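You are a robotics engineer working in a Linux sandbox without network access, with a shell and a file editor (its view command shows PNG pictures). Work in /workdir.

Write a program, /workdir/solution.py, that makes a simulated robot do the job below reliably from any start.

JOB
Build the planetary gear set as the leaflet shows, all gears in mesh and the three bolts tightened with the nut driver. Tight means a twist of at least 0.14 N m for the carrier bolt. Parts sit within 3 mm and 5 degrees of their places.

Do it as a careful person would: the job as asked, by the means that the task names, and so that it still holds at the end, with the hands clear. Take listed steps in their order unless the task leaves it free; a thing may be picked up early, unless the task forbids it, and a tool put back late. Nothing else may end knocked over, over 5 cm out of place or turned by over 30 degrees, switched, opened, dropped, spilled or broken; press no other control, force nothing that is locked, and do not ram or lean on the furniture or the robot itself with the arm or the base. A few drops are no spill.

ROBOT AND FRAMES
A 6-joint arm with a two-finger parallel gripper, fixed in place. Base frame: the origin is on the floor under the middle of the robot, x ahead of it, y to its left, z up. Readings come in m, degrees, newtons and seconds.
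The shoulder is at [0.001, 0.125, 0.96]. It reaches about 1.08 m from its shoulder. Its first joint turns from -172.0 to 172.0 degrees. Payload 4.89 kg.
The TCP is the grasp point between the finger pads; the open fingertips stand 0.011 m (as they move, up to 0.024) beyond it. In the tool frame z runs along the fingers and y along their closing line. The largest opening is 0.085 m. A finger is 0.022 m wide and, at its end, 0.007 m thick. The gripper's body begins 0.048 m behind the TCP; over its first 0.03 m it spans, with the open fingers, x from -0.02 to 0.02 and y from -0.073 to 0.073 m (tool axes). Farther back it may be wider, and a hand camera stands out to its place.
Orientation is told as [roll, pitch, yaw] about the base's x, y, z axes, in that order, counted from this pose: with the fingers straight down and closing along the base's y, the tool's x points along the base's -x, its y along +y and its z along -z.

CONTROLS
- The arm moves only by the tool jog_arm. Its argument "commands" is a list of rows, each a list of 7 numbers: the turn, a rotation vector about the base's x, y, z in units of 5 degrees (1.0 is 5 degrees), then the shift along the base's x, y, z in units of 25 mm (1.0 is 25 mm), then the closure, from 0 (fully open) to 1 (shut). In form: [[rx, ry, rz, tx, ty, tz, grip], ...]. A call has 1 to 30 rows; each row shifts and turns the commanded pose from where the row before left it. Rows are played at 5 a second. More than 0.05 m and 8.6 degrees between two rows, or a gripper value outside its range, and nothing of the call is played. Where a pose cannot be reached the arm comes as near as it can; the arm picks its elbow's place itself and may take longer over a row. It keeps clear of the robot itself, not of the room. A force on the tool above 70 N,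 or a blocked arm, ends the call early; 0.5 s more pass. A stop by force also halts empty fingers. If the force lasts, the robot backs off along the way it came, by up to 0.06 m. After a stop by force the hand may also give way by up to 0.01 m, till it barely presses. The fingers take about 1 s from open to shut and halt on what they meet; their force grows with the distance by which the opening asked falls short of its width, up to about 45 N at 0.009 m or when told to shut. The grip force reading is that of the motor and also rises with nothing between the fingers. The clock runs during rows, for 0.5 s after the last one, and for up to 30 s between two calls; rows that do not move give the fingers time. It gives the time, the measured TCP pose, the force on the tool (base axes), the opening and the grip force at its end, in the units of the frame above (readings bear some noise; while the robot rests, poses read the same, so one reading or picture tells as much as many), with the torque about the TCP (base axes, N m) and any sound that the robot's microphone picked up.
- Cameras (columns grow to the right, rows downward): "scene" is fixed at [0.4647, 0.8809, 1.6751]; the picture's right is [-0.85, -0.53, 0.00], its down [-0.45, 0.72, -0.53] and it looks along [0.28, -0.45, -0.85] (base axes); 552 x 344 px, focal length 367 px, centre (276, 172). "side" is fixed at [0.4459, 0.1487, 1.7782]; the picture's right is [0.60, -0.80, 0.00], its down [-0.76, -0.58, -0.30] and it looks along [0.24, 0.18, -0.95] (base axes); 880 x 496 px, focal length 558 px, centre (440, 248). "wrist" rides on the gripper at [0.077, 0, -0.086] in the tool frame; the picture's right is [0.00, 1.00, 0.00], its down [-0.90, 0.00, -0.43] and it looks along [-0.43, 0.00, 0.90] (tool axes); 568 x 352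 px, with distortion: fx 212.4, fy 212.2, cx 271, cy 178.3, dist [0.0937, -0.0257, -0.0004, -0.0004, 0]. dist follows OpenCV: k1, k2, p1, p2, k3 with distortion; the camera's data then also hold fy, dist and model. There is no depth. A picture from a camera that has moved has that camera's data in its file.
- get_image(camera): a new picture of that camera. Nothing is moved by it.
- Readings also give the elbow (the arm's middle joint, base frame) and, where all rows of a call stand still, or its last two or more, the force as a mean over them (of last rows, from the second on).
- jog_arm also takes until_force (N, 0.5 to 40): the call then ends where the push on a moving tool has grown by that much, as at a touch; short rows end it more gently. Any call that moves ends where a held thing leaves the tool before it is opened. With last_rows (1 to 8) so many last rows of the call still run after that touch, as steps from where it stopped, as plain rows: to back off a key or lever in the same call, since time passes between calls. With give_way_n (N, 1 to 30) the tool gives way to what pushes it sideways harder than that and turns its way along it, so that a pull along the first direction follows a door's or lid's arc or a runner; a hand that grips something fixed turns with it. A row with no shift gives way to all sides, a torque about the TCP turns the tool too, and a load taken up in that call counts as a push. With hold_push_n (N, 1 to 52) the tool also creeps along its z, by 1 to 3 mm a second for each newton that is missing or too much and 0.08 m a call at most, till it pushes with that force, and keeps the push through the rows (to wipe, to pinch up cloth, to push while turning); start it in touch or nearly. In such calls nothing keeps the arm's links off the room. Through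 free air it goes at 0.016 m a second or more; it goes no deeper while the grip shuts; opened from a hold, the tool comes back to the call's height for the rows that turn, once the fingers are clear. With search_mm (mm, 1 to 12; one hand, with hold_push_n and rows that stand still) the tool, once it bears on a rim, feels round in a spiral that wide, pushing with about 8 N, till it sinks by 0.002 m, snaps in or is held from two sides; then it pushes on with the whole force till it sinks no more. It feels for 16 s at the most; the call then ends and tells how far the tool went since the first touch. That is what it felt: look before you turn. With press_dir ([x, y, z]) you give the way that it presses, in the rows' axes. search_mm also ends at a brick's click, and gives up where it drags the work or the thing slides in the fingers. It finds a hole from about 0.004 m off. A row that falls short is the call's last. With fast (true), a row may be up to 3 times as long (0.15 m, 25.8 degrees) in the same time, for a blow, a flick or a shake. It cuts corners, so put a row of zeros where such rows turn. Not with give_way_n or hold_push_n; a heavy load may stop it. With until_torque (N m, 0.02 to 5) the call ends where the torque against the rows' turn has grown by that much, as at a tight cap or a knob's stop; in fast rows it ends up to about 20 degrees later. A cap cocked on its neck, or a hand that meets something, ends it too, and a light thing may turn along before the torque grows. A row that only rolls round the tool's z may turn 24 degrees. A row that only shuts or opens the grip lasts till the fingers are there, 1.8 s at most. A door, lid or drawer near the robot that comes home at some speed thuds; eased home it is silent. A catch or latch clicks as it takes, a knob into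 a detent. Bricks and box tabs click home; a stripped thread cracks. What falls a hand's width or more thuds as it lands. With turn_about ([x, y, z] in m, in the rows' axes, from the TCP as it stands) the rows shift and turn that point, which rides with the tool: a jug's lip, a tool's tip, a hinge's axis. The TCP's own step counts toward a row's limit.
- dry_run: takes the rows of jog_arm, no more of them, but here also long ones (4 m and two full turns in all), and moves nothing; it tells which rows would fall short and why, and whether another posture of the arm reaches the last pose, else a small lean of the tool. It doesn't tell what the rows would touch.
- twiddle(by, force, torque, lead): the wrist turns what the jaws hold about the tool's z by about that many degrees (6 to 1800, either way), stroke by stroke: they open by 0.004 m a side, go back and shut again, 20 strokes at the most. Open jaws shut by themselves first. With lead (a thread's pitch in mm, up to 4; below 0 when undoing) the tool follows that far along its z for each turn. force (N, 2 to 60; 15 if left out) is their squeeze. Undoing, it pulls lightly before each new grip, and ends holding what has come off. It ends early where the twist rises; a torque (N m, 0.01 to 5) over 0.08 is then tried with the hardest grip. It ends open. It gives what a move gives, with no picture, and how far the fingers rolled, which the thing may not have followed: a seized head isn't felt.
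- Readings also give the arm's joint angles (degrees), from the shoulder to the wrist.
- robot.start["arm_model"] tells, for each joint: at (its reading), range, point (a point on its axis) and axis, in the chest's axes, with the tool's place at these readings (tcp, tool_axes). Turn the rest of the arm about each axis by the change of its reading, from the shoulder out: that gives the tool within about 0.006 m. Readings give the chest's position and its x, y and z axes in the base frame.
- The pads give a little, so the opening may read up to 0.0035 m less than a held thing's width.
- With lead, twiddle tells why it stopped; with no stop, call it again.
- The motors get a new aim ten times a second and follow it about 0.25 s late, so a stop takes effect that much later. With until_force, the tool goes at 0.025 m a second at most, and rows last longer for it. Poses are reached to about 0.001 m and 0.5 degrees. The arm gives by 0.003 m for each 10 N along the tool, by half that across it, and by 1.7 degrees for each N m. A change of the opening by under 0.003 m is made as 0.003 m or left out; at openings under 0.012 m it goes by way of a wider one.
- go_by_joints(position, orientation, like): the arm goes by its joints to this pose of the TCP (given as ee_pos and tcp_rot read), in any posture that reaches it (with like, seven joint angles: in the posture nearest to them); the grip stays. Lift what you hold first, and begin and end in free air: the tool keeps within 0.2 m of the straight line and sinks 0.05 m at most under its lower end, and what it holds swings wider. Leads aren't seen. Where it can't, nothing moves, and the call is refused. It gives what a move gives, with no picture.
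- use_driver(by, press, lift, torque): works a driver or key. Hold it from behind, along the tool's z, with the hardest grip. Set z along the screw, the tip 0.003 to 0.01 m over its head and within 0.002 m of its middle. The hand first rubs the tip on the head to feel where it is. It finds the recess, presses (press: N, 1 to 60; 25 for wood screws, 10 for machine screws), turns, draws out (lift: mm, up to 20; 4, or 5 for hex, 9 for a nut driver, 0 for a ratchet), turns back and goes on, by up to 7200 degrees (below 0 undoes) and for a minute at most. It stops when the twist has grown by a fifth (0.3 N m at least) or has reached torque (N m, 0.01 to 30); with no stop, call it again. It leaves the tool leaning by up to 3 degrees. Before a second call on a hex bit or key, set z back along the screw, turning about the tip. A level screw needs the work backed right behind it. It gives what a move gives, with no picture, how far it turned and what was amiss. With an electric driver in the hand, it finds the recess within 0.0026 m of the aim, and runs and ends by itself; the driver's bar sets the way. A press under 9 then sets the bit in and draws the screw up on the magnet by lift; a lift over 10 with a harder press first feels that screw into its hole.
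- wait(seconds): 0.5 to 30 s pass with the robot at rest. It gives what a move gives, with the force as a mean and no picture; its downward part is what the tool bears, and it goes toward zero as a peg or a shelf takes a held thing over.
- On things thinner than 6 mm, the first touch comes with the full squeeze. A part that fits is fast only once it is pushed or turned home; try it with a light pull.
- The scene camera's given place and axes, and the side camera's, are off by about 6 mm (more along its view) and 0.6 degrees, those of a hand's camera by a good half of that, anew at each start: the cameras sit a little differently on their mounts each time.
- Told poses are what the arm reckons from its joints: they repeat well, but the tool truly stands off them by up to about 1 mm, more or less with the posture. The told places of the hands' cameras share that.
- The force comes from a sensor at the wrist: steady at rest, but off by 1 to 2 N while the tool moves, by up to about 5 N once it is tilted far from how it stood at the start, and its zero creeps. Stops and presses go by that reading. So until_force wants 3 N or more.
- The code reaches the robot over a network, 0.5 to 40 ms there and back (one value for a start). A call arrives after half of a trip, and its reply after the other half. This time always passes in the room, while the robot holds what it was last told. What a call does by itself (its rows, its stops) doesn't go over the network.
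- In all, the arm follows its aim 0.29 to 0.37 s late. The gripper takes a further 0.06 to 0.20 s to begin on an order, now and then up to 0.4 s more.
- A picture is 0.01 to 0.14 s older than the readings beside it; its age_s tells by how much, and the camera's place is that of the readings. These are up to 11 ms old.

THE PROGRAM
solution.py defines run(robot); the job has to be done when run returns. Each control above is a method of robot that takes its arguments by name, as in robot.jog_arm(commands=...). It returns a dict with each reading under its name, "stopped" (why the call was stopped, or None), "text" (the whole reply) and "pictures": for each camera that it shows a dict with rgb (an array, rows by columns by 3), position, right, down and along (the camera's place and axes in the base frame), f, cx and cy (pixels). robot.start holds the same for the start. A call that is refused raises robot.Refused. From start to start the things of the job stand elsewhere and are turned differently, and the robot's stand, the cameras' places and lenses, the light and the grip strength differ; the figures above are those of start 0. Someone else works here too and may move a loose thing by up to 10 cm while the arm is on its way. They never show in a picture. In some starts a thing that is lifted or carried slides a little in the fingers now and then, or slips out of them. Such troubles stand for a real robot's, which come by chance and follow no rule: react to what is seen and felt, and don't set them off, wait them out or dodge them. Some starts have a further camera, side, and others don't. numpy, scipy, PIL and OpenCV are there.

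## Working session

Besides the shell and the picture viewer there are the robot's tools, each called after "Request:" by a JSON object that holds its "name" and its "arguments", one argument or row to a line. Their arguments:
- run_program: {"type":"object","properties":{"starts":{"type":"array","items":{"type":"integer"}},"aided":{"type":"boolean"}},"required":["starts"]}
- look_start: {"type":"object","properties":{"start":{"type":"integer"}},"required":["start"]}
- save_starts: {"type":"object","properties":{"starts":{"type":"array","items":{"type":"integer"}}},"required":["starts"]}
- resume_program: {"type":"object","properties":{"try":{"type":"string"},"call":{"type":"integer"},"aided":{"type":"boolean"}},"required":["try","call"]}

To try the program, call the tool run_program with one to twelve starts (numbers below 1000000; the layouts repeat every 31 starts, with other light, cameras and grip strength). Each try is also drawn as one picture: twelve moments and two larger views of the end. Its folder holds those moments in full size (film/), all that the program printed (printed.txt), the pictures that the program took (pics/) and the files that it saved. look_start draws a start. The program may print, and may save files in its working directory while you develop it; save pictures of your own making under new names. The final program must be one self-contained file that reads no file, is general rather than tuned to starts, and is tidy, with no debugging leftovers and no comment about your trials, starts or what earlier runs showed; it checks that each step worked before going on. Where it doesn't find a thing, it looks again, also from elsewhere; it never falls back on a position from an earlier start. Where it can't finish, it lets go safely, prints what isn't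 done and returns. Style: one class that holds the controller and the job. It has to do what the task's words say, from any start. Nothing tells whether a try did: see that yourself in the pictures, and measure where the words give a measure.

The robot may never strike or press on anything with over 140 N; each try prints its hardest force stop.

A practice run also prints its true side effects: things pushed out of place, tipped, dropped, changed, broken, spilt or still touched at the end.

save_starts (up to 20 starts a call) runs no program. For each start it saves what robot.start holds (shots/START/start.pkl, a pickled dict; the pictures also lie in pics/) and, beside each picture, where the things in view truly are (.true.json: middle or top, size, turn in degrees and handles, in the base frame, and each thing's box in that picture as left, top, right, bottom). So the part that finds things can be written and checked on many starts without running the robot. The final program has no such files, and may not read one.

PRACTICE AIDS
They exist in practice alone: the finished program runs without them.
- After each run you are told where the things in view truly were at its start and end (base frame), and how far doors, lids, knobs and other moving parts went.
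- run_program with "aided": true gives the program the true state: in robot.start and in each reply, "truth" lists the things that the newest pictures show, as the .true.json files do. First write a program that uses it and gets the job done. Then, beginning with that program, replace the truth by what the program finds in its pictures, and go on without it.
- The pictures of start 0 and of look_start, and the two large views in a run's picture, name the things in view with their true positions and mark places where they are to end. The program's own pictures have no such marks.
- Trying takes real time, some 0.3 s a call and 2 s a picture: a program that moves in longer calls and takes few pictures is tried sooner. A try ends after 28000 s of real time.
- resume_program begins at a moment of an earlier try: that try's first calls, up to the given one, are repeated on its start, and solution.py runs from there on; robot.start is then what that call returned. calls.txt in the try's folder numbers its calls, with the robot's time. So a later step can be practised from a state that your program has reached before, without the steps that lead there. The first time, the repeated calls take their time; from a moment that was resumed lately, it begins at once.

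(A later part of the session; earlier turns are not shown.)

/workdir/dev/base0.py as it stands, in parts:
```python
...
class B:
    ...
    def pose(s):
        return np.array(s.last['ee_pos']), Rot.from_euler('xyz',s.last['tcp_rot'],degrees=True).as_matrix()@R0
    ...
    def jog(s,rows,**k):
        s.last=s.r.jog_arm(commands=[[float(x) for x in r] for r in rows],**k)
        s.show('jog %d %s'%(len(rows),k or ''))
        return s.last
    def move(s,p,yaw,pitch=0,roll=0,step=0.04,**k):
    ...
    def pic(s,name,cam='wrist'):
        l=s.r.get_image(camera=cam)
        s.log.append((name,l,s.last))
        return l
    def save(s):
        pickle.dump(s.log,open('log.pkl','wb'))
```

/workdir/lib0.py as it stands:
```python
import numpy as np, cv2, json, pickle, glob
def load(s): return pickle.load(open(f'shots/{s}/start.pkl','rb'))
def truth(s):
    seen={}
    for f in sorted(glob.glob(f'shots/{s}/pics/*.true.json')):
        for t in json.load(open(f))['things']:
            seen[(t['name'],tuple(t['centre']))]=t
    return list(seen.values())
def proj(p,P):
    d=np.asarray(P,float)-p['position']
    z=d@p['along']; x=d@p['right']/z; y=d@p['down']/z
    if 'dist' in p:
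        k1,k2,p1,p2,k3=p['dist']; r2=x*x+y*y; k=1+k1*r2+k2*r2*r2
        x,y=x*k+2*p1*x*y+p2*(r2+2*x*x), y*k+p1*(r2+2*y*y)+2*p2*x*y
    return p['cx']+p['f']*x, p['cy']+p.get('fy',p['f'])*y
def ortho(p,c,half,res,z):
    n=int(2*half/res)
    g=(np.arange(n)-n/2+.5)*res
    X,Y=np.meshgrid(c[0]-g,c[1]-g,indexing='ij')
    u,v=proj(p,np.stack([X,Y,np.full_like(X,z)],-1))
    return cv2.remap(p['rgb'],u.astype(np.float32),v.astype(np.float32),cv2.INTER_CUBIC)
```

```bash
cd /workdir; head -56 runs/004_start0/printed.txt | cut -c1-70; grep -n "" runs/004_start0/printed.txt | sed -n 56,80p | cut -c1-100; python3 -c "
import pickle
L=pickle.load(open('runs/004_start0/log.pkl','rb'))
for n,l,la in L:
    if n in('carrier plate','carrier bolt'): print(la['text'])
"
```

```text
jog 9  t 2.5 [0.8035, 0.3435, 0.9498] [0.0, 0.2, 0.0] F [0.3, -0.3, 0.
zeros
jog 1  t 3.4 [0.8034, 0.3437, 0.95] [0.0, 0.0, 0.0] F [-0.2, -0.2, 0.6
jog 1  t 4.3 [0.8034, 0.3437, 0.95] [0.0, 0.0, 0.0] F [0.3, -0.1, 0.6]
jog 1  t 5.2 [0.8034, 0.3437, 0.95] [0.0, 0.0, 0.0] F [0.0, -0.5, 0.6]
x steps .2mm
jog 1  t 6.1 [0.8034, 0.3437, 0.95] [0.0, 0.0, 0.0] F [0.1, -0.2, 0.4]
jog 1  t 6.9 [0.8041, 0.344, 0.9499] [0.0, 0.0, 0.0] F [0.2, -0.1, 0.5
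jog 1  t 7.8 [0.8041, 0.344, 0.9499] [0.0, 0.0, 0.0] F [0.2, 0.0, 0.5]
jog 1  t 8.7 [0.8042, 0.344, 0.9499] [0.0, 0.0, 0.0] F [-0.2, 0.5, 0.5
jog 1  t 9.6 [0.8048, 0.3433, 0.9499] [0.0, 0.0, 0.0] F [-0.3, 0.5, 0.
jog 1  t 10.5 [0.8049, 0.3432, 0.9499] [0.0, 0.0, 0.0] F [-0.1, 0.3, 0
jog 1  t 11.4 [0.8053, 0.3438, 0.9499] [0.0, 0.0, 0.0] F [-0.1, -0.2, 
jog 1  t 12.2 [0.8053, 0.3438, 0.9498] [0.0, 0.0, 0.0] F [-0.2, -0.3, 
x steps -.2mm
jog 1  t 13.1 [0.8053, 0.3438, 0.9498] [0.0, 0.0, 0.0] F [-0.3, -0.2, 
jog 1  t 14.0 [0.8053, 0.3437, 0.9498] [0.0, 0.0, 0.0] F [-0.1, -0.3, 
jog 1  t 14.9 [0.8048, 0.3433, 0.9498] [0.0, 0.0, 0.0] F [0.2, -0.1, 0
jog 1  t 15.8 [0.8048, 0.3433, 0.95] [0.0, 0.0, 0.0] F [-0.1, 0.0, 0.7
jog 1  t 16.7 [0.8048, 0.3433, 0.95] [0.0, 0.0, 0.0] F [-0.3, 0.0, 0.6
jog 1  t 17.6 [0.804, 0.3443, 0.9497] [0.0, 0.0, 0.0] F [0.2, 0.4, 1.0
jog 1  t 18.4 [0.804, 0.3442, 0.9497] [0.0, 0.0, 0.0] F [0.0, 0.6, 0.8
jog 1  t 19.3 [0.804, 0.3442, 0.9497] [0.0, 0.0, 0.0] F [0.4, 0.3, 1.0
y steps .2mm
jog 1  t 20.2 [0.804, 0.3442, 0.9497] [0.0, 0.0, 0.0] F [0.1, 0.5, 0.9
jog 1  t 21.1 [0.804, 0.3443, 0.9497] [0.0, 0.0, 0.0] F [-0.1, 0.6, 0.
jog 1  t 22.0 [0.804, 0.3443, 0.9497] [0.0, 0.0, 0.0] F [0.5, 0.3, 1.1
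jog 1  t 22.9 [0.804, 0.3443, 0.9497] [0.0, 0.0, 0.0] F [0.1, 0.2, 0.9
jog 1  t 23.8 [0.8036, 0.3449, 0.9499] [0.0, 0.0, 0.0] F [0.3, 0.5, 0.
jog 1  t 24.6 [0.8036, 0.3449, 0.9499] [0.0, 0.0, 0.0] F [0.4, 0.5, 0.
jog 1  t 25.5 [0.8036, 0.3449, 0.9499] [0.0, 0.0, 0.0] F [0.4, 0.2, 0.
jog 1  t 26.4 [0.8036, 0.3449, 0.9499] [0.0, 0.0, 0.0] F [0.0, 0.3, 0.
ry steps .1deg
jog 1  t 27.3 [0.8036, 0.3449, 0.9499] [0.0, 0.0, 0.0] F [0.2, 0.6, 0.
jog 1  t 28.2 [0.8036, 0.3449, 0.9499] [0.0, 0.0, 0.0] F [0.5, 0.4, 0.
jog 1  t 29.1 [0.8036, 0.3449, 0.9499] [0.0, 0.0, 0.0] F [0.3, 0.3, 0.
jog 1  t 29.9 [0.8037, 0.3449, 0.95] [0.3, -0.4, 0.0] F [0.1, 0.2, 0.5
jog 1  t 30.8 [0.8037, 0.3449, 0.9501] [0.3, -0.4, 0.0] F [0.3, 0.6, 0
jog 1  t 31.7 [0.8037, 0.3449, 0.9501] [-0.2, -0.7, 0.0] F [0.1, 0.5, 
jog 1  t 32.6 [0.8037, 0.345, 0.9502] [-0.2, -0.7, 0.0] F [0.2, 0.0, 0
jog 1  t 33.5 [0.8037, 0.345, 0.9501] [-0.2, -0.7, 0.0] F [0.0, 0.2, 1
rz steps .1deg
jog 1  t 34.4 [0.8037, 0.345, 0.9501] [-0.2, -0.7, 0.0] F [0.0, 0.6, 0
jog 1  t 35.2 [0.8037, 0.345, 0.9501] [-0.2, -0.7, 0.0] F [-0.1, 0.6, 
jog 1  t 36.1 [0.8037, 0.345, 0.9501] [-0.2, -0.7, 0.0] F [-0.2, 0.4, 
jog 1  t 37.0 [0.8037, 0.345, 0.9501] [-0.2, -0.7, 0.5] F [-0.2, 0.1, 
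jog 1  t 37.9 [0.8037, 0.345, 0.9501] [-0.2, -0.7, 0.5] F [-0.2, 0.2, 
jog 1  t 38.8 [0.8037, 0.345, 0.9501] [-0.2, -0.7, 0.5] F [-0.2, 0.3, 
jog 1  t 39.7 [0.8037, 0.345, 0.9501] [-0.2, -0.7, 0.5] F [0.1, 0.3, 0
jog 1  t 40.6 [0.8037, 0.345, 0.9501] [-0.2, -0.7, 0.5] F [-0.1, 0.4, 
jog 4  t 42.0 [0.8043, 0.3442, 0.8204] [0.2, -0.1, 0.5] F [0.0, 0.2, 0
jog 12  t 45.1 [0.8041, 0.344, 0.8202] [0.0, 0.0, 89.9] F [-0.2, -0.1,
jog 23  t 50.4 [0.8041, 0.3438, 0.8202] [-0.1, 0.0, -90.0] F [0.2, 0.2
jog 12  t 53.3 [0.8319, 0.3438, 0.812] [0.4, 21.0, -14.8] F [-0.2, 0.3
jog 4  t 54.9 [0.8036, 0.3436, 0.8999] [-0.2, 0.2, -0.3] F [-0.4, -0.2
jog 7  t 56.9 [0.7296, 0.5852, 0.9007] [0.0, -0.2, 0.1] F [0.3, -0.3, 
56:jog 7  t 56.9 [0.7296, 0.5852, 0.9007] [0.0, -0.2, 0.1] F [0.3, -0.3, 0.2] [0.05, 0.02, 0.03] op 
57:jog 3  t 58.2 [0.7308, 0.5847, 0.7841] [0.1, 0.0, 0.1] F [-0.9, -0.2, 0.5] [0.04, -0.14, 0.02] op
58:jog 4  t 59.3 [0.7399, 0.5843, 0.7892] [0.1, 7.7, 0.1] F [-0.3, 0.6, 0.1] [-0.07, -0.06, 0.01] op
59:jog 3  t 60.6 [0.7296, 0.585, 0.9003] [0.3, 0.3, 0.1] F [0.0, 0.0, 0.4] [-0.02, 0.01, 0.01] op 0.
60:jog 5  t 62.3 [0.5724, 0.6981, 0.8994] [-0.2, 0.0, 0.1] F [0.2, -0.4, 0.4] [0.05, 0.03, 0.02] op 
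61:jog 3  t 63.6 [0.5725, 0.6979, 0.7854] [-0.1, -0.1, -0.4] F [0.6, 0.1, 0.4] [-0.02, 0.08, 0.01] o
62:jog 4  t 65.2 [0.592, 0.6975, 0.7943] [0.2, 16.3, 0.0] F [-0.1, -0.4, 0.7] [0.03, -0.04, 0.01] op
63:jog 3  t 66.5 [0.5715, 0.6979, 0.9001] [0.0, 0.2, 0.1] F [0.2, 0.1, 0.4] [-0.03, 0.04, -0.02] op 
64:jog 14  t 70.0 [0.6825, 0.1618, 0.9007] [0.0, -0.1, -0.3] F [0.0, -0.2, 0.1] [0.01, 0.0, 0.02] op
65:jog 3  t 71.3 [0.6819, 0.162, 0.7845] [-0.2, -0.1, 0.1] F [-0.4, -0.3, 1.3] [0.04, -0.05, 0.05] o
66:jog 4  t 72.9 [0.7142, 0.1623, 0.8005] [0.2, 25.3, 0.2] F [-0.6, 0.7, 0.8] [-0.11, -0.16, 0.03] o
67:jog 4  t 74.4 [0.6821, 0.1617, 0.8996] [-0.1, 0.2, -0.2] F [0.0, 0.2, -0.1] [-0.04, -0.01, 0.0] o
68:jog 7  t 76.5 [0.6115, 0.4041, 0.9003] [0.1, 0.1, 0.2] F [0.1, 0.3, 0.5] [-0.03, 0.03, 0.03] op 0
69:jog 3  t 77.8 [0.6125, 0.4037, 0.8158] [0.0, -0.1, -0.2] F [0.5, 0.1, 0.8] [-0.03, 0.06, 0.02] op
70:jog 4  t 79.3 [0.6443, 0.4045, 0.8161] [0.1, 25.6, 0.0] F [-0.7, 0.3, 0.5] [-0.05, -0.13, 0.02] o
71:jog 4  t 80.8 [0.6112, 0.4041, 0.9006] [0.1, 0.0, 0.0] F [0.3, 0.6, 0.4] [-0.1, 0.03, 0.0] op 0.0
72:jog 9  t 84.2 [0.7915, 0.1079, 0.8993] [-0.2, -0.2, 0.0] F [0.5, 0.1, 0.5] [-0.02, 0.07, 0.01] op
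73:jog 3  t 86.4 [0.791, 0.1082, 0.7934] [-0.2, 0.0, 0.0] F [0.1, 0.0, 0.2] [0.0, 0.01, 0.04] op 0.0
74:jog 4  t 87.9 [0.8234, 0.1079, 0.8007] [0.0, 25.4, 0.0] F [-0.7, 0.9, 0.6] [-0.12, -0.16, 0.06] o
75:jog 4  t 89.4 [0.7905, 0.1078, 0.8997] [0.2, 0.1, 0.1] F [-0.2, 0.2, 0.1] [-0.04, 0.0, 0.01] op 0
76:jog 15  t 92.2 [0.8399, 0.4639, 0.8988] [0.2, -0.2, 0.1] F [-0.2, -0.2, 0.4] [0.03, -0.02, 0.0] o
77:jog 7  t 93.1 [0.8399, 0.4673, 0.8966] [0.3, -0.3, 0.0] F [0.3, 0.1, 0.6] [-0.03, 0.01, 0.03] op 
78:jog 7  t 94.0 [0.8391, 0.4683, 0.8957] [0.3, -0.3, 0.0] F [0.0, 0.7, 0.7] [-0.12, -0.02, 0.03] op
79:jog 6  t 94.9 [0.8392, 0.4705, 0.8953] [0.4, -0.5, 0.1] F [-0.4, 0.3, 0.5] [-0.05, -0.05, 0.01] o
80:jog 8  t 97.4 [0.6459, 0.2363, 0.9004] [0.4, -0.3, 0.0] F [-0.1, 0.2, 0.3] [-0.02, -0.01, 0.04] o
time: 93.1
ee_pos: [0.8399, 0.4673, 0.8966]
tcp_rot: [0.3, -0.3, 0.0]
contact_force: [0.3, 0.1, 0.6]
moment: [-0.03, 0.01, 0.03]
opening: 0.0851
grasp_force: 0.1
joint angles: [22.4, 76.6, 0.0, 1.7, 78.7, 89.9, 22.4]
elbow: [0.4401, 0.1639, 1.058]
out of reach, approached as far as the arm can: row 1 (row 1: joint 3 at its end (1 is at the shoulder); short by 0.032 m and 0.0 degrees)
joints allow a turn about the tool's z of: [150.0, -190.0]
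chest position: [-0.0001, -0.0001, 0.9599]
chest axes: [[1.0, 0.0, 0.0], [0.0, 1.0, 0.0], [0.0, 0.0, 1.0]]
time: 105.7
ee_pos: [0.6927, 0.6524, 0.8964]
tcp_rot: [0.1, -0.4, 0.3]
contact_force: [-0.3, -0.4, 0.7]
moment: [0.06, -0.04, 0.01]
opening: 0.0851
grasp_force: 0.0
joint angles: [37.4, 76.9, 0.0, 1.2, 78.4, 90.2, 37.2]
elbow: [0.3839, 0.257, 1.057]
out of reach, approached as far as the arm can: row 1 (row 1: joint 3 at its end (1 is at the shoulder); short by 0.035 m and 0.0 degrees)
joints allow a turn about the tool's z of: [130.0, -210.0]
chest position: [-0.0001, -0.0001, 0.9599]
chest axes: [[1.0, 0.0, 0.0], [0.0, 1.0, 0.0], [0.0, 0.0, 1.0]]
```

```bash
cd /workdir; python3 -c "
from lib0 import *
for s in range(31):
    d=load(s); m=d['arm_model']; ax=np.array(m['point'][0])+d['chest position']
    T=truth(s); r=[(round(float(np.hypot(*(np.array(t['centre'])-ax)[:2])),3),t['name'].split()[-1][:4] if 'gear' not in t['name'] and 'bearing' not in t['name'] else t['name'].split()[0][:5]) for t in T]
    r.sort(reverse=True)
    car=[x for x in r if x[1]=='carr'][0][0]
    print(s,ax.round(3),'car',car,'min',r[-1],[x for x in r if x[0]>0.88])
L=pickle.load(open('runs/004_start0/log.pkl','rb'))
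D={n:l['pictures']['wrist'] for n,l,_ in L}
print(list(D))
def g(n): return cv2.resize(D[n]['rgb'][:,:,::-1],None,fx=1.6,fy=1.6,interpolation=cv2.INTER_CUBIC)
cv2.imwrite('/tmp/a.png',np.vstack([np.hstack([g('car0'),g('car_top')]),np.hstack([g('bronze thrust washer'),g('drv')])]))
"
```

```text
0 [ 0.06 -0.    0.96] car 0.82 min (0.49, 'plane') [(1.065, 'plat'), (1.037, 'bolt'), (1.013, 'needl'), (0.928, 'wash'), (0.89, 'wash')]
1 [0.06 0.   0.96] car 0.721 min (0.507, 'plane') [(1.019, 'needl'), (0.938, 'plat'), (0.922, 'needl'), (0.891, 'wash')]
2 [ 0.06 -0.    0.96] car 0.661 min (0.52, 'plane') [(0.946, 'plat')]
3 [0.06 0.   0.96] car 0.769 min (0.478, 'plane') [(0.948, 'bolt')]
4 [ 0.06 -0.    0.96] car 0.767 min (0.504, 'plane') [(1.032, 'plat'), (0.992, 'needl'), (0.904, 'bolt'), (0.902, 'wash')]
5 [0.06 0.   0.96] car 0.721 min (0.429, 'thrus') [(1.011, 'plat'), (0.904, 'sun'), (0.885, 'needl')]
6 [0.06 0.   0.96] car 0.783 min (0.579, 'needl') [(0.933, 'plat')]
7 [0.06 0.   0.96] car 0.701 min (0.449, 'plane') [(0.964, 'plat')]
8 [0.06 0.   0.96] car 0.743 min (0.438, 'plane') [(0.969, 'plat')]
9 [ 0.06 -0.    0.96] car 0.736 min (0.557, 'thrus') [(1.034, 'plat'), (0.937, 'sun'), (0.898, 'wash')]
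10 [0.06 0.   0.96] car 0.833 min (0.497, 'plane') [(0.986, 'plat'), (0.958, 'needl'), (0.882, 'wash')]
11 [0.06 0.   0.96] car 0.662 min (0.444, 'plane') [(0.962, 'plat'), (0.93, 'needl'), (0.888, 'wash'), (0.884, 'sun')]
12 [ 0.06 -0.    0.96] car 0.642 min (0.433, 'plane') [(0.998, 'needl'), (0.993, 'plat'), (0.886, 'needl')]
13 [ 0.06 -0.    0.96] car 0.801 min (0.557, 'plane') [(0.906, 'bolt'), (0.894, 'plat')]
14 [0.06 0.   0.96] car 0.724 min (0.489, 'plane') [(0.986, 'plat'), (0.925, 'sun'), (0.897, 'wash')]
15 [0.06 0.   0.96] car 0.608 min (0.419, 'thrus') [(0.94, 'plat')]
16 [0.06 0.   0.96] car 0.725 min (0.4, 'plane') [(0.949, 'plat'), (0.912, 'sun'), (0.885, 'wash')]
17 [ 0.06 -0.    0.96] car 0.735 min (0.547, 'plane') [(1.025, 'plat'), (0.932, 'wash'), (0.916, 'bolt'), (0.915, 'needl'), (0.903, 'sun'), (0.899, 'wash')]
18 [0.06 0.   0.96] car 0.786 min (0.539, 'plane') [(0.92, 'sun')]
19 [0.06 0.   0.96] car 0.612 min (0.532, 'thrus') [(0.979, 'plat'), (0.936, 'needl'), (0.888, 'sun'), (0.886, 'wash')]
20 [0.06 0.   0.96] car 0.788 min (0.53, 'plane') [(1.026, 'needl'), (0.975, 'needl'), (0.972, 'bolt')]
21 [0.06 0.   0.96] car 0.652 min (0.385, 'plane') [(0.965, 'plat'), (0.917, 'needl')]
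22 [0.06 0.   0.96] car 0.677 min (0.443, 'plane') [(1.007, 'plat'), (0.919, 'wash'), (0.884, 'wash')]
23 [0.06 0.   0.96] car 0.694 min (0.457, 'plane') [(0.957, 'plat')]
24 [0.06 0.   0.96] car 0.697 min (0.462, 'thrus') [(0.973, 'plat'), (0.9, 'wash'), (0.897, 'sun')]
25 [0.06 0.   0.96] car 0.734 min (0.594, 'plane') [(0.985, 'needl'), (0.954, 'bolt'), (0.905, 'plat')]
26 [ 0.06 -0.    0.96] car 0.642 min (0.52, 'plane') [(0.959, 'needl'), (0.919, 'plat'), (0.909, 'needl'), (0.892, 'wash')]
27 [0.06 0.   0.96] car 0.744 min (0.476, 'plane') [(0.92, 'plat')]
28 [ 0.06 -0.    0.96] car 0.666 min (0.483, 'thrus') [(1.006, 'needl'), (0.914, 'needl')]
29 [0.06 0.   0.96] car 0.604 min (0.5, 'plane') [(0.962, 'plat'), (0.898, 'sun')]
30 [0.06 0.   0.96] car 0.732 min (0.531, 'thrus') [(1.001, 'needl'), (0.999, 'plat'), (0.936, 'sun'), (0.891, 'wash'), (0.884, 'bolt')]
['car_hi', 'car0', 'car90', 'car-90', 'car_top', 'bronze thrust washer', 'bronze thrust washer_top', 'needle bearing', 'needle bearing_top', 'planet gear', 'planet gear_top', 'sun gear', 'sun gear_top', 'ring gear', 'ring gear_top', 'carrier plate', 'carrier plate_top', 'thrust bearing', 'thrust bearing_top', 'carrier bolt', 'carrier bolt_top', 'drv']
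```

View /tmp/a.png

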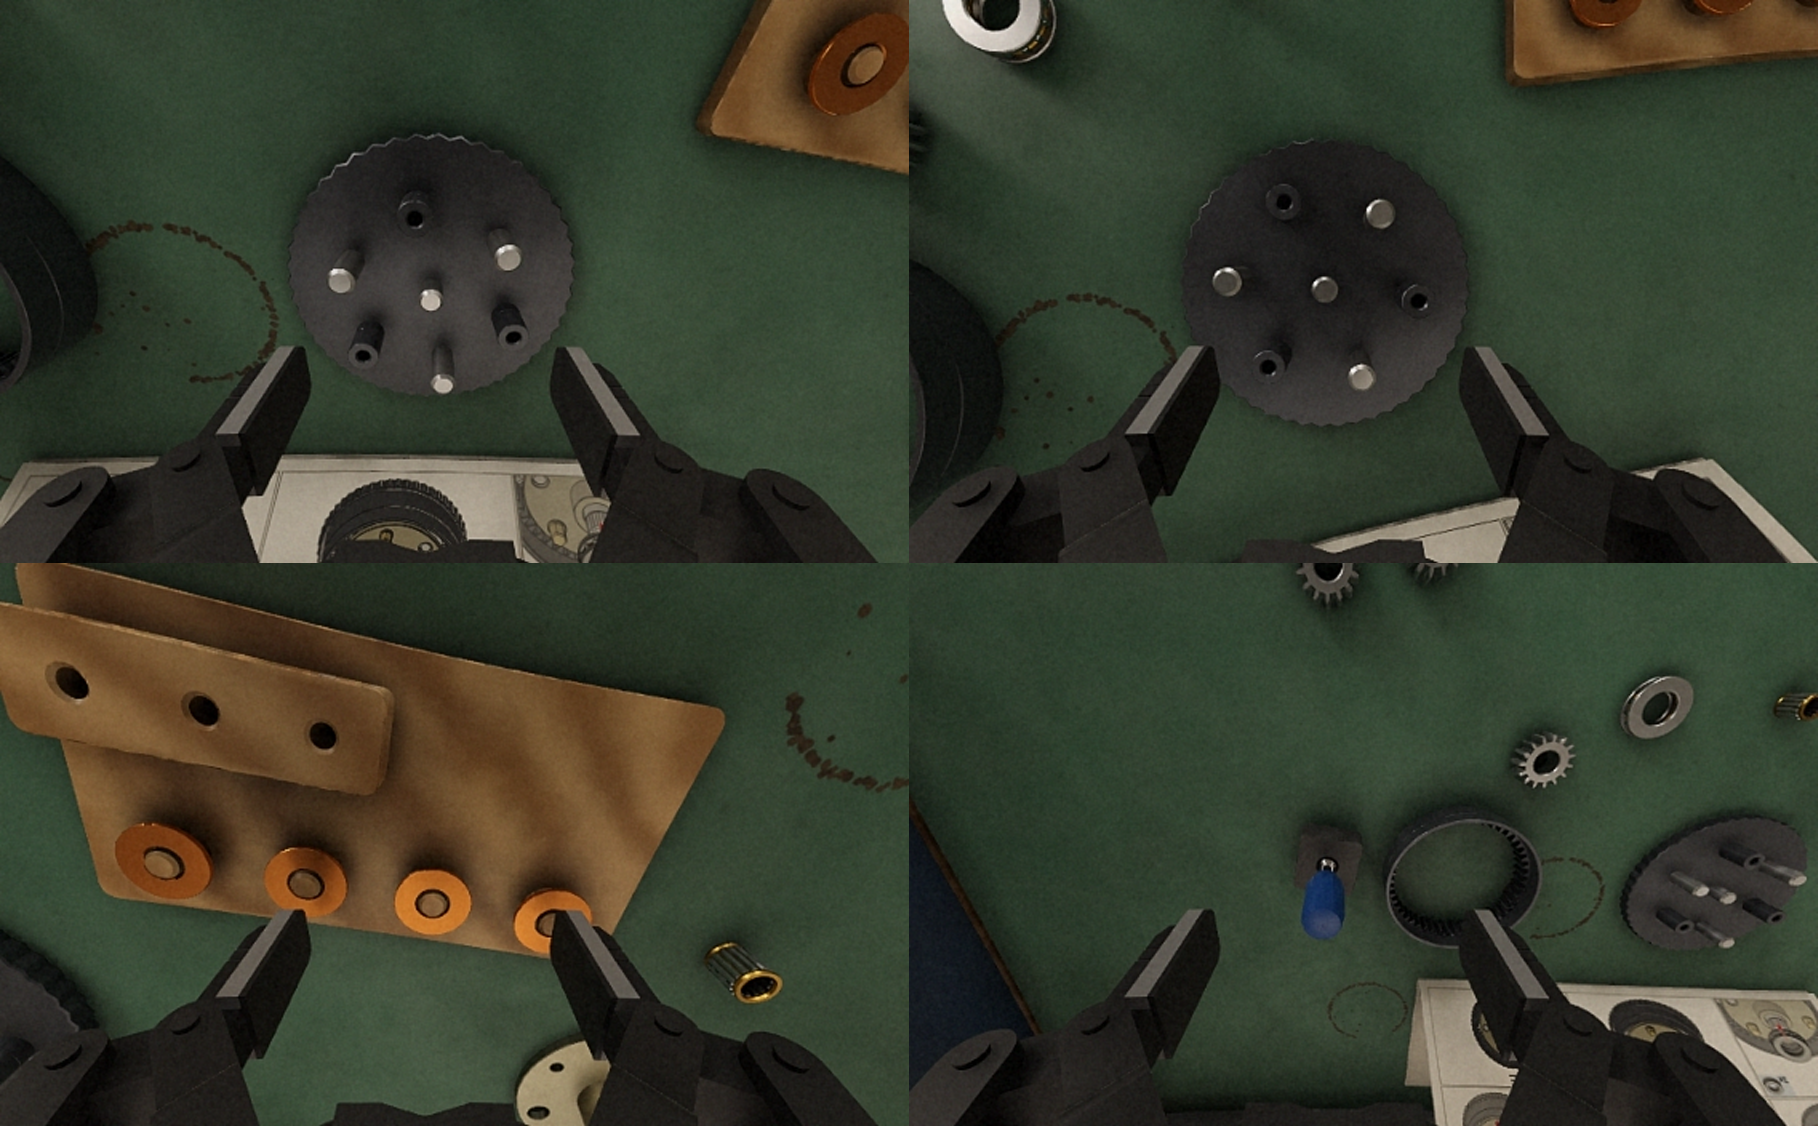

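```bash
cd /workdir; python3 -c "
from lib0 import *
L=pickle.load(open('runs/004_start0/log.pkl','rb'))
D={n:l['pictures']['wrist'] for n,l,_ in L}
def g(n,c=(271,195),h=60,k=3.6): return cv2.resize(D[n]['rgb'][c[1]-h:c[1]+h,c[0]-h:c[0]+h,::-1],(432,432),interpolation=cv2.INTER_CUBIC)
gam=lambda a:(255*(a/255.)**0.7).astype(np.uint8)
cv2.imwrite('/tmp/a.png',gam(np.vstack([np.hstack([g('needle bearing',h=40),g('planet gear'),g('sun gear'),g('thrust bearing')]),np.hstack([g('needle bearing_top',h=40),g('planet gear_top',(271,175)),g('sun gear_top',(271,175)),g('thrust bearing_top',(271,175))]),np.hstack([g('ring gear',h=130),g('ring gear_top',(271,175),130),g('car90',(271,170),100),g('drv',(258,200),50)])])))
"
```

```text
(no output)
```

View /tmp/a.png

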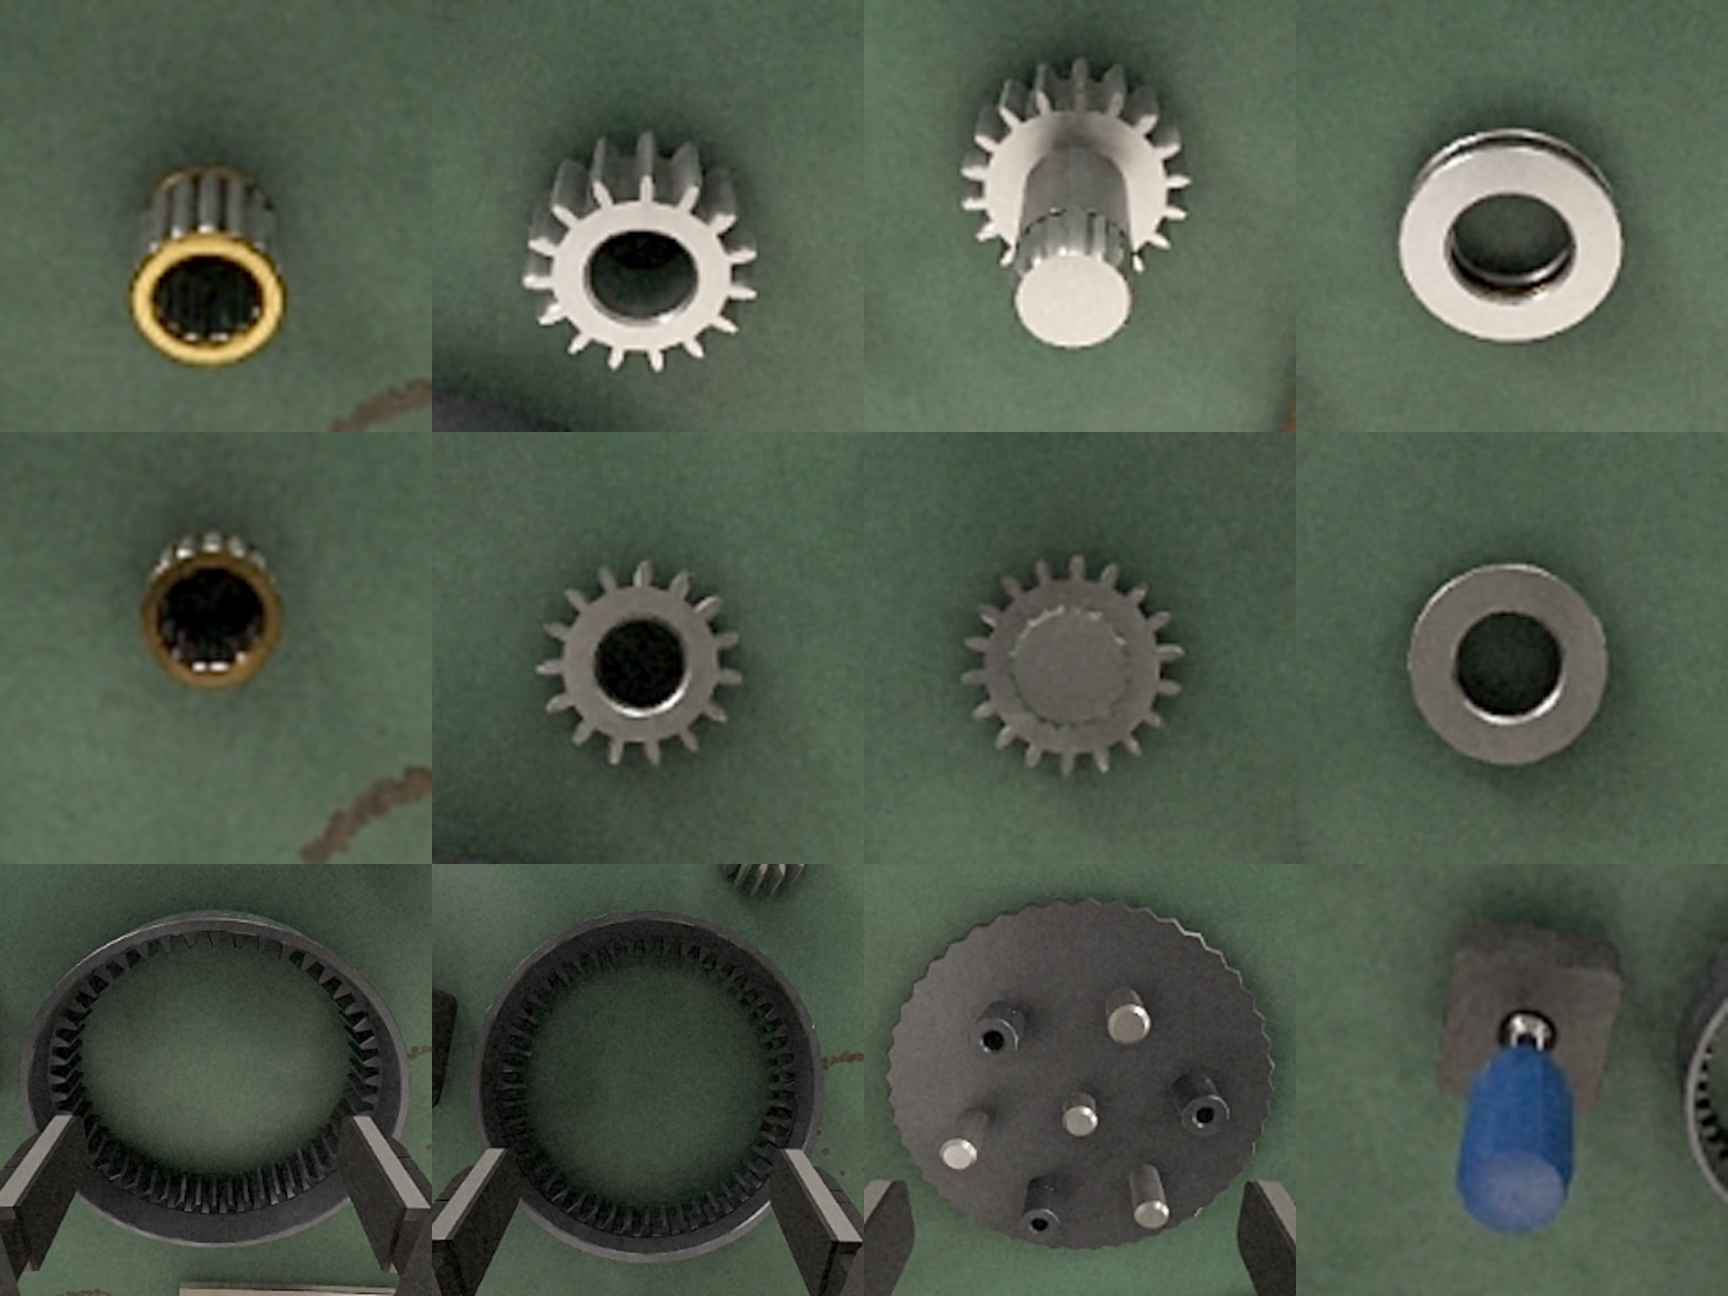

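```bash
cd /workdir; cat dev/base0.py > solution.py; cat >> solution.py <<'E'
def run(robot):
    b=B(robot)
    rng=np.random.default_rng(0)
    C,_=b.pose(); rec=[]
    def step(d,rv=(0,0,0),n=1,z=0,quiet=True):
        nonlocal C
        d=np.array(d,float); C=C+d
        l=b.last=robot.jog_arm(commands=[[float(x) for x in list(np.array(rv)/5/n)+list(d/0.025/n)+[0]]]*n+[[0]*7]*z)
        p=robot.get_image(camera='wrist')['pictures']['wrist'] if not quiet else None
        rec.append((C.copy(),np.array(l['ee_pos']),l['tcp_rot'],l['joint angles'],np.array(rv)))
    step(np.array([0.62,0.12,0.85])-C,n=10)
    for i in range(40): step([0.0001,0,0])
    for i in range(40): step([0,0.0001,0])
    for i in range(25): step([0,0,0.0001])
    c0=C.copy()
    for i in range(30): step(c0+rng.uniform(-.005,.005,3)-C)
    for i in range(30): step(c0+rng.uniform(-.005,.005,3)-C,z=2)
    pickle.dump(rec,open('rec.pkl','wb'))
    b.move([0.62,0.11,0.80],0)
    for g in (0,.1,.2,.3,.4,.5,.6,.7,.8,.85,.9,.95,1):
        b.grip=g; b.jog([[0]*6+[g]]); b.pic('g%.2f'%g)
    for g in (1,.7,.4,0):
        b.grip=g; b.jog([[0]*6+[g]])
        b.move([0.60,0.13,0.775],90)
        b.jog([[0,0,0,0,0,-0.04,g]]*30,until_force=4); print(b.last['text'].split('elbow')[1][:400])
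        b.jog([[0]*6+[g]]*3)
        b.jog([[0,0,0,0,0,-0.04,g],[0]*6+[g],[0]*6+[g]])
        b.jog([[0,0,0,0,0,-0.04,g],[0]*6+[g],[0]*6+[g]])
        b.jog([[0,0,0,0,0,-0.04,g],[0]*6+[g],[0]*6+[g]])
        b.jog([[0,0,0,0,0,0.4,g]])
    print(robot.dry_run(commands=[[0,0,0,20,0,0,0]]))
    b.save()
E
```

```text
(no output)
```

Request:
{"name": "run_program", "arguments": {
  "starts": [0],
  "aided": true
}}

```text
start 0: the program ran to its end; ended at 230 s after 226 calls; force stops 0; side effects: none; picture: runs/005_start0/film.png
truly, at the start (base frame, m): planet carrier middle [0.804, 0.344, 0.757], turned -111.0 degrees; bronze thrust washer middle [0.738, 0.633, 0.759], turned -100.0 degrees; bronze thrust washer middle [0.73, 0.585, 0.759], turned -100.0 degrees; bronze thrust washer middle [0.721, 0.538, 0.759], turned -100.0 degrees; bronze thrust washer middle [0.712, 0.491, 0.759], turned -100.0 degrees; needle bearing middle [0.572, 0.698, 0.749], turned 82.0 degrees; planet gear middle [0.546, 0.06, 0.749], turned 40.0 degrees; needle bearing middle [0.771, 0.722, 0.749], turned 52.0 degrees; planet gear middle [0.682, 0.162, 0.749], turned 177.0 degrees; needle bearing middle [0.646, 0.334, 0.749], turned 68.0 degrees; planet gear middle [0.558, -0.008, 0.749], turned -2.0 degrees; sun gear middle [0.612, 0.404, 0.768], turned 177.0 degrees; ring gear middle [0.791, 0.108, 0.756], turned -176.0 degrees; carrier plate middle [0.873, 0.687, 0.75], turned 52.0 degrees; thrust bearing middle [0.646, 0.236, 0.745], turned -107.0 degrees; carrier bolt middle [0.712, 0.806, 0.747], turned 50.0 degrees
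truly, at the end (base frame, m): planet carrier middle [0.804, 0.344, 0.757], turned -111.0 degrees; bronze thrust washer middle [0.738, 0.633, 0.759], turned -100.0 degrees; bronze thrust washer middle [0.73, 0.585, 0.759], turned -100.0 degrees; bronze thrust washer middle [0.721, 0.538, 0.759], turned -100.0 degrees; bronze thrust washer middle [0.712, 0.491, 0.759], turned -100.0 degrees; needle bearing middle [0.572, 0.698, 0.749], turned 82.0 degrees; planet gear middle [0.546, 0.06, 0.749], turned 40.0 degrees; needle bearing middle [0.771, 0.722, 0.749], turned 52.0 degrees; planet gear middle [0.682, 0.162, 0.749], turned 177.0 degrees; needle bearing middle [0.646, 0.334, 0.749], turned 68.0 degrees; planet gear middle [0.558, -0.008, 0.749], turned -2.0 degrees; sun gear middle [0.612, 0.404, 0.768], turned 177.0 degrees; ring gear middle [0.791, 0.108, 0.756], turned -176.0 degrees; carrier plate middle [0.873, 0.687, 0.75], turned 52.0 degrees; thrust bearing middle [0.646, 0.236, 0.745], turned -107.0 degrees; carrier bolt middle [0.712, 0.806, 0.747], turned 50.0 degrees
rt': 'row 1 (row 1: joint 3 at its end (1 is at the shoulder); short by 0.122 m and 0.0 degrees; no clear posture reaches the last pose from here)', 'truth': [{'name': 'planet carrier', 'centre': [0.804, 0.344, 0.757], 'size': [0.144, 0.144, 0.035], 'yaw': -111.0, 'tilt': 0, 'foot_top_z': [0.74, 0.775]}, {'name': 'bronze thrust washer', 'centre': [0.738, 0.633, 0.759], 'size': [0.03, 0.03, 0.002], 'yaw': -100.0, 'tilt': 0, 'foot_top_z': [0.758, 0.76]}, {'name': 'bronze thrust washer', 'centre': [0.73, 0.585, 0.759], 'size': [0.03, 0.03, 0.002], 'yaw': -100.0, 'tilt': 0, 'foot_top_z': [0.758, 0.76]}, {'name': 'bronze thrust washer', 'centre': [0.721, 0.538, 0.759], 'size': [0.03, 0.03, 0.002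], 'yaw': -100.0, 'tilt': 0, 'foot_top_z': [0.758, 0.76]}, {'name': 'bronze thrust washer', 'centre': [0.712, 0.491, 0.759], 'size': [0.03, 0.03, 0.002], 'yaw': -100.0, 'tilt': 0, 'foot_top_z': [0.758, 0.76]}, {'name': 'needle bearing', 'centre': [0.572, 0.698, 0.749], 'size': [0.018, 0.018, 0.018], 'yaw': 82.0, 'tilt': 0, 'foot_top_z': [0.74, 0.758]}, {'name': 'planet gear', 'centre': [0.546, 0.06, 0.749], 'size': [0.041, 0.042, 0.018], 'yaw': 40.0, 'tilt': 0, 'foot_top_z': [0.74, 0.758]}, {'name': 'needle bearing', 'centre': [0.771, 0.722, 0.749], 'size': [0.018, 0.018, 0.018], 'yaw': 52.0, 'tilt': 0, 'foot_top_z': [0.74, 0.758]}, {'name': 'planet gear', 'centre': [0.682, 0.162, 0.749], 'size': [0.041, 0.042, 0.018], 'yaw': 177.0, 'tilt': 0, 'foot_top_z': [0.74, 0.758]}, {'name': 'needle bearing', 'centre': [0.646, 0.334, 0.749], 'size': [0.018, 0.018, 0.018], 'yaw': 68.0, 'tilt': 0, 'foot_top_z': [0.74, 0.758]}, {'name': 'planet gear', 'centre': [0.558, -0.008, 0.749], 'size': [0.041, 0.042, 0.018], 'yaw': -2.0, 'tilt': 0, 'foot_top_z': [0.74, 0.758]}, {'name': 'sun gear', 'centre': [0.612, 0.404, 0.768], 'size': [0.049, 0.049, 0.056], 'yaw': 177.0, 'tilt': 0, 'foot_top_z': [0.74, 0.796]}, {'name': 'ring gear', 'centre': [0.791, 0.108, 0.756], 'size': [0.136, 0.136, 0.033], 'yaw': -176.0, 'tilt': 0, 'foot_top_z': [0.74, 0.773]}, {'name': 'carrier plate', 'centre': [0.873, 0.687, 0.75], 'size': [0.106, 0.106, 0.02], 'yaw': 52.0, 'tilt': 0, 'foot_top_z': [0.74, 0.76]}, {'name': 'thrust bearing', 'centre': [0.646, 0.236, 0.745], 'size': [0.042, 0.042, 0.01], 'yaw': -107.0, 'tilt': 0, 'foot_top_z': [0.74, 0.75]}, {'name': 'carrier bolt', 'centre': [0.712, 0.806, 0.747], 'size': [0.013, 0.013, 0.025], 'yaw': 50.0, 'tilt': 90, 'foot_top_z': [0.74, 0.753]}], 'pictures': {}}
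```

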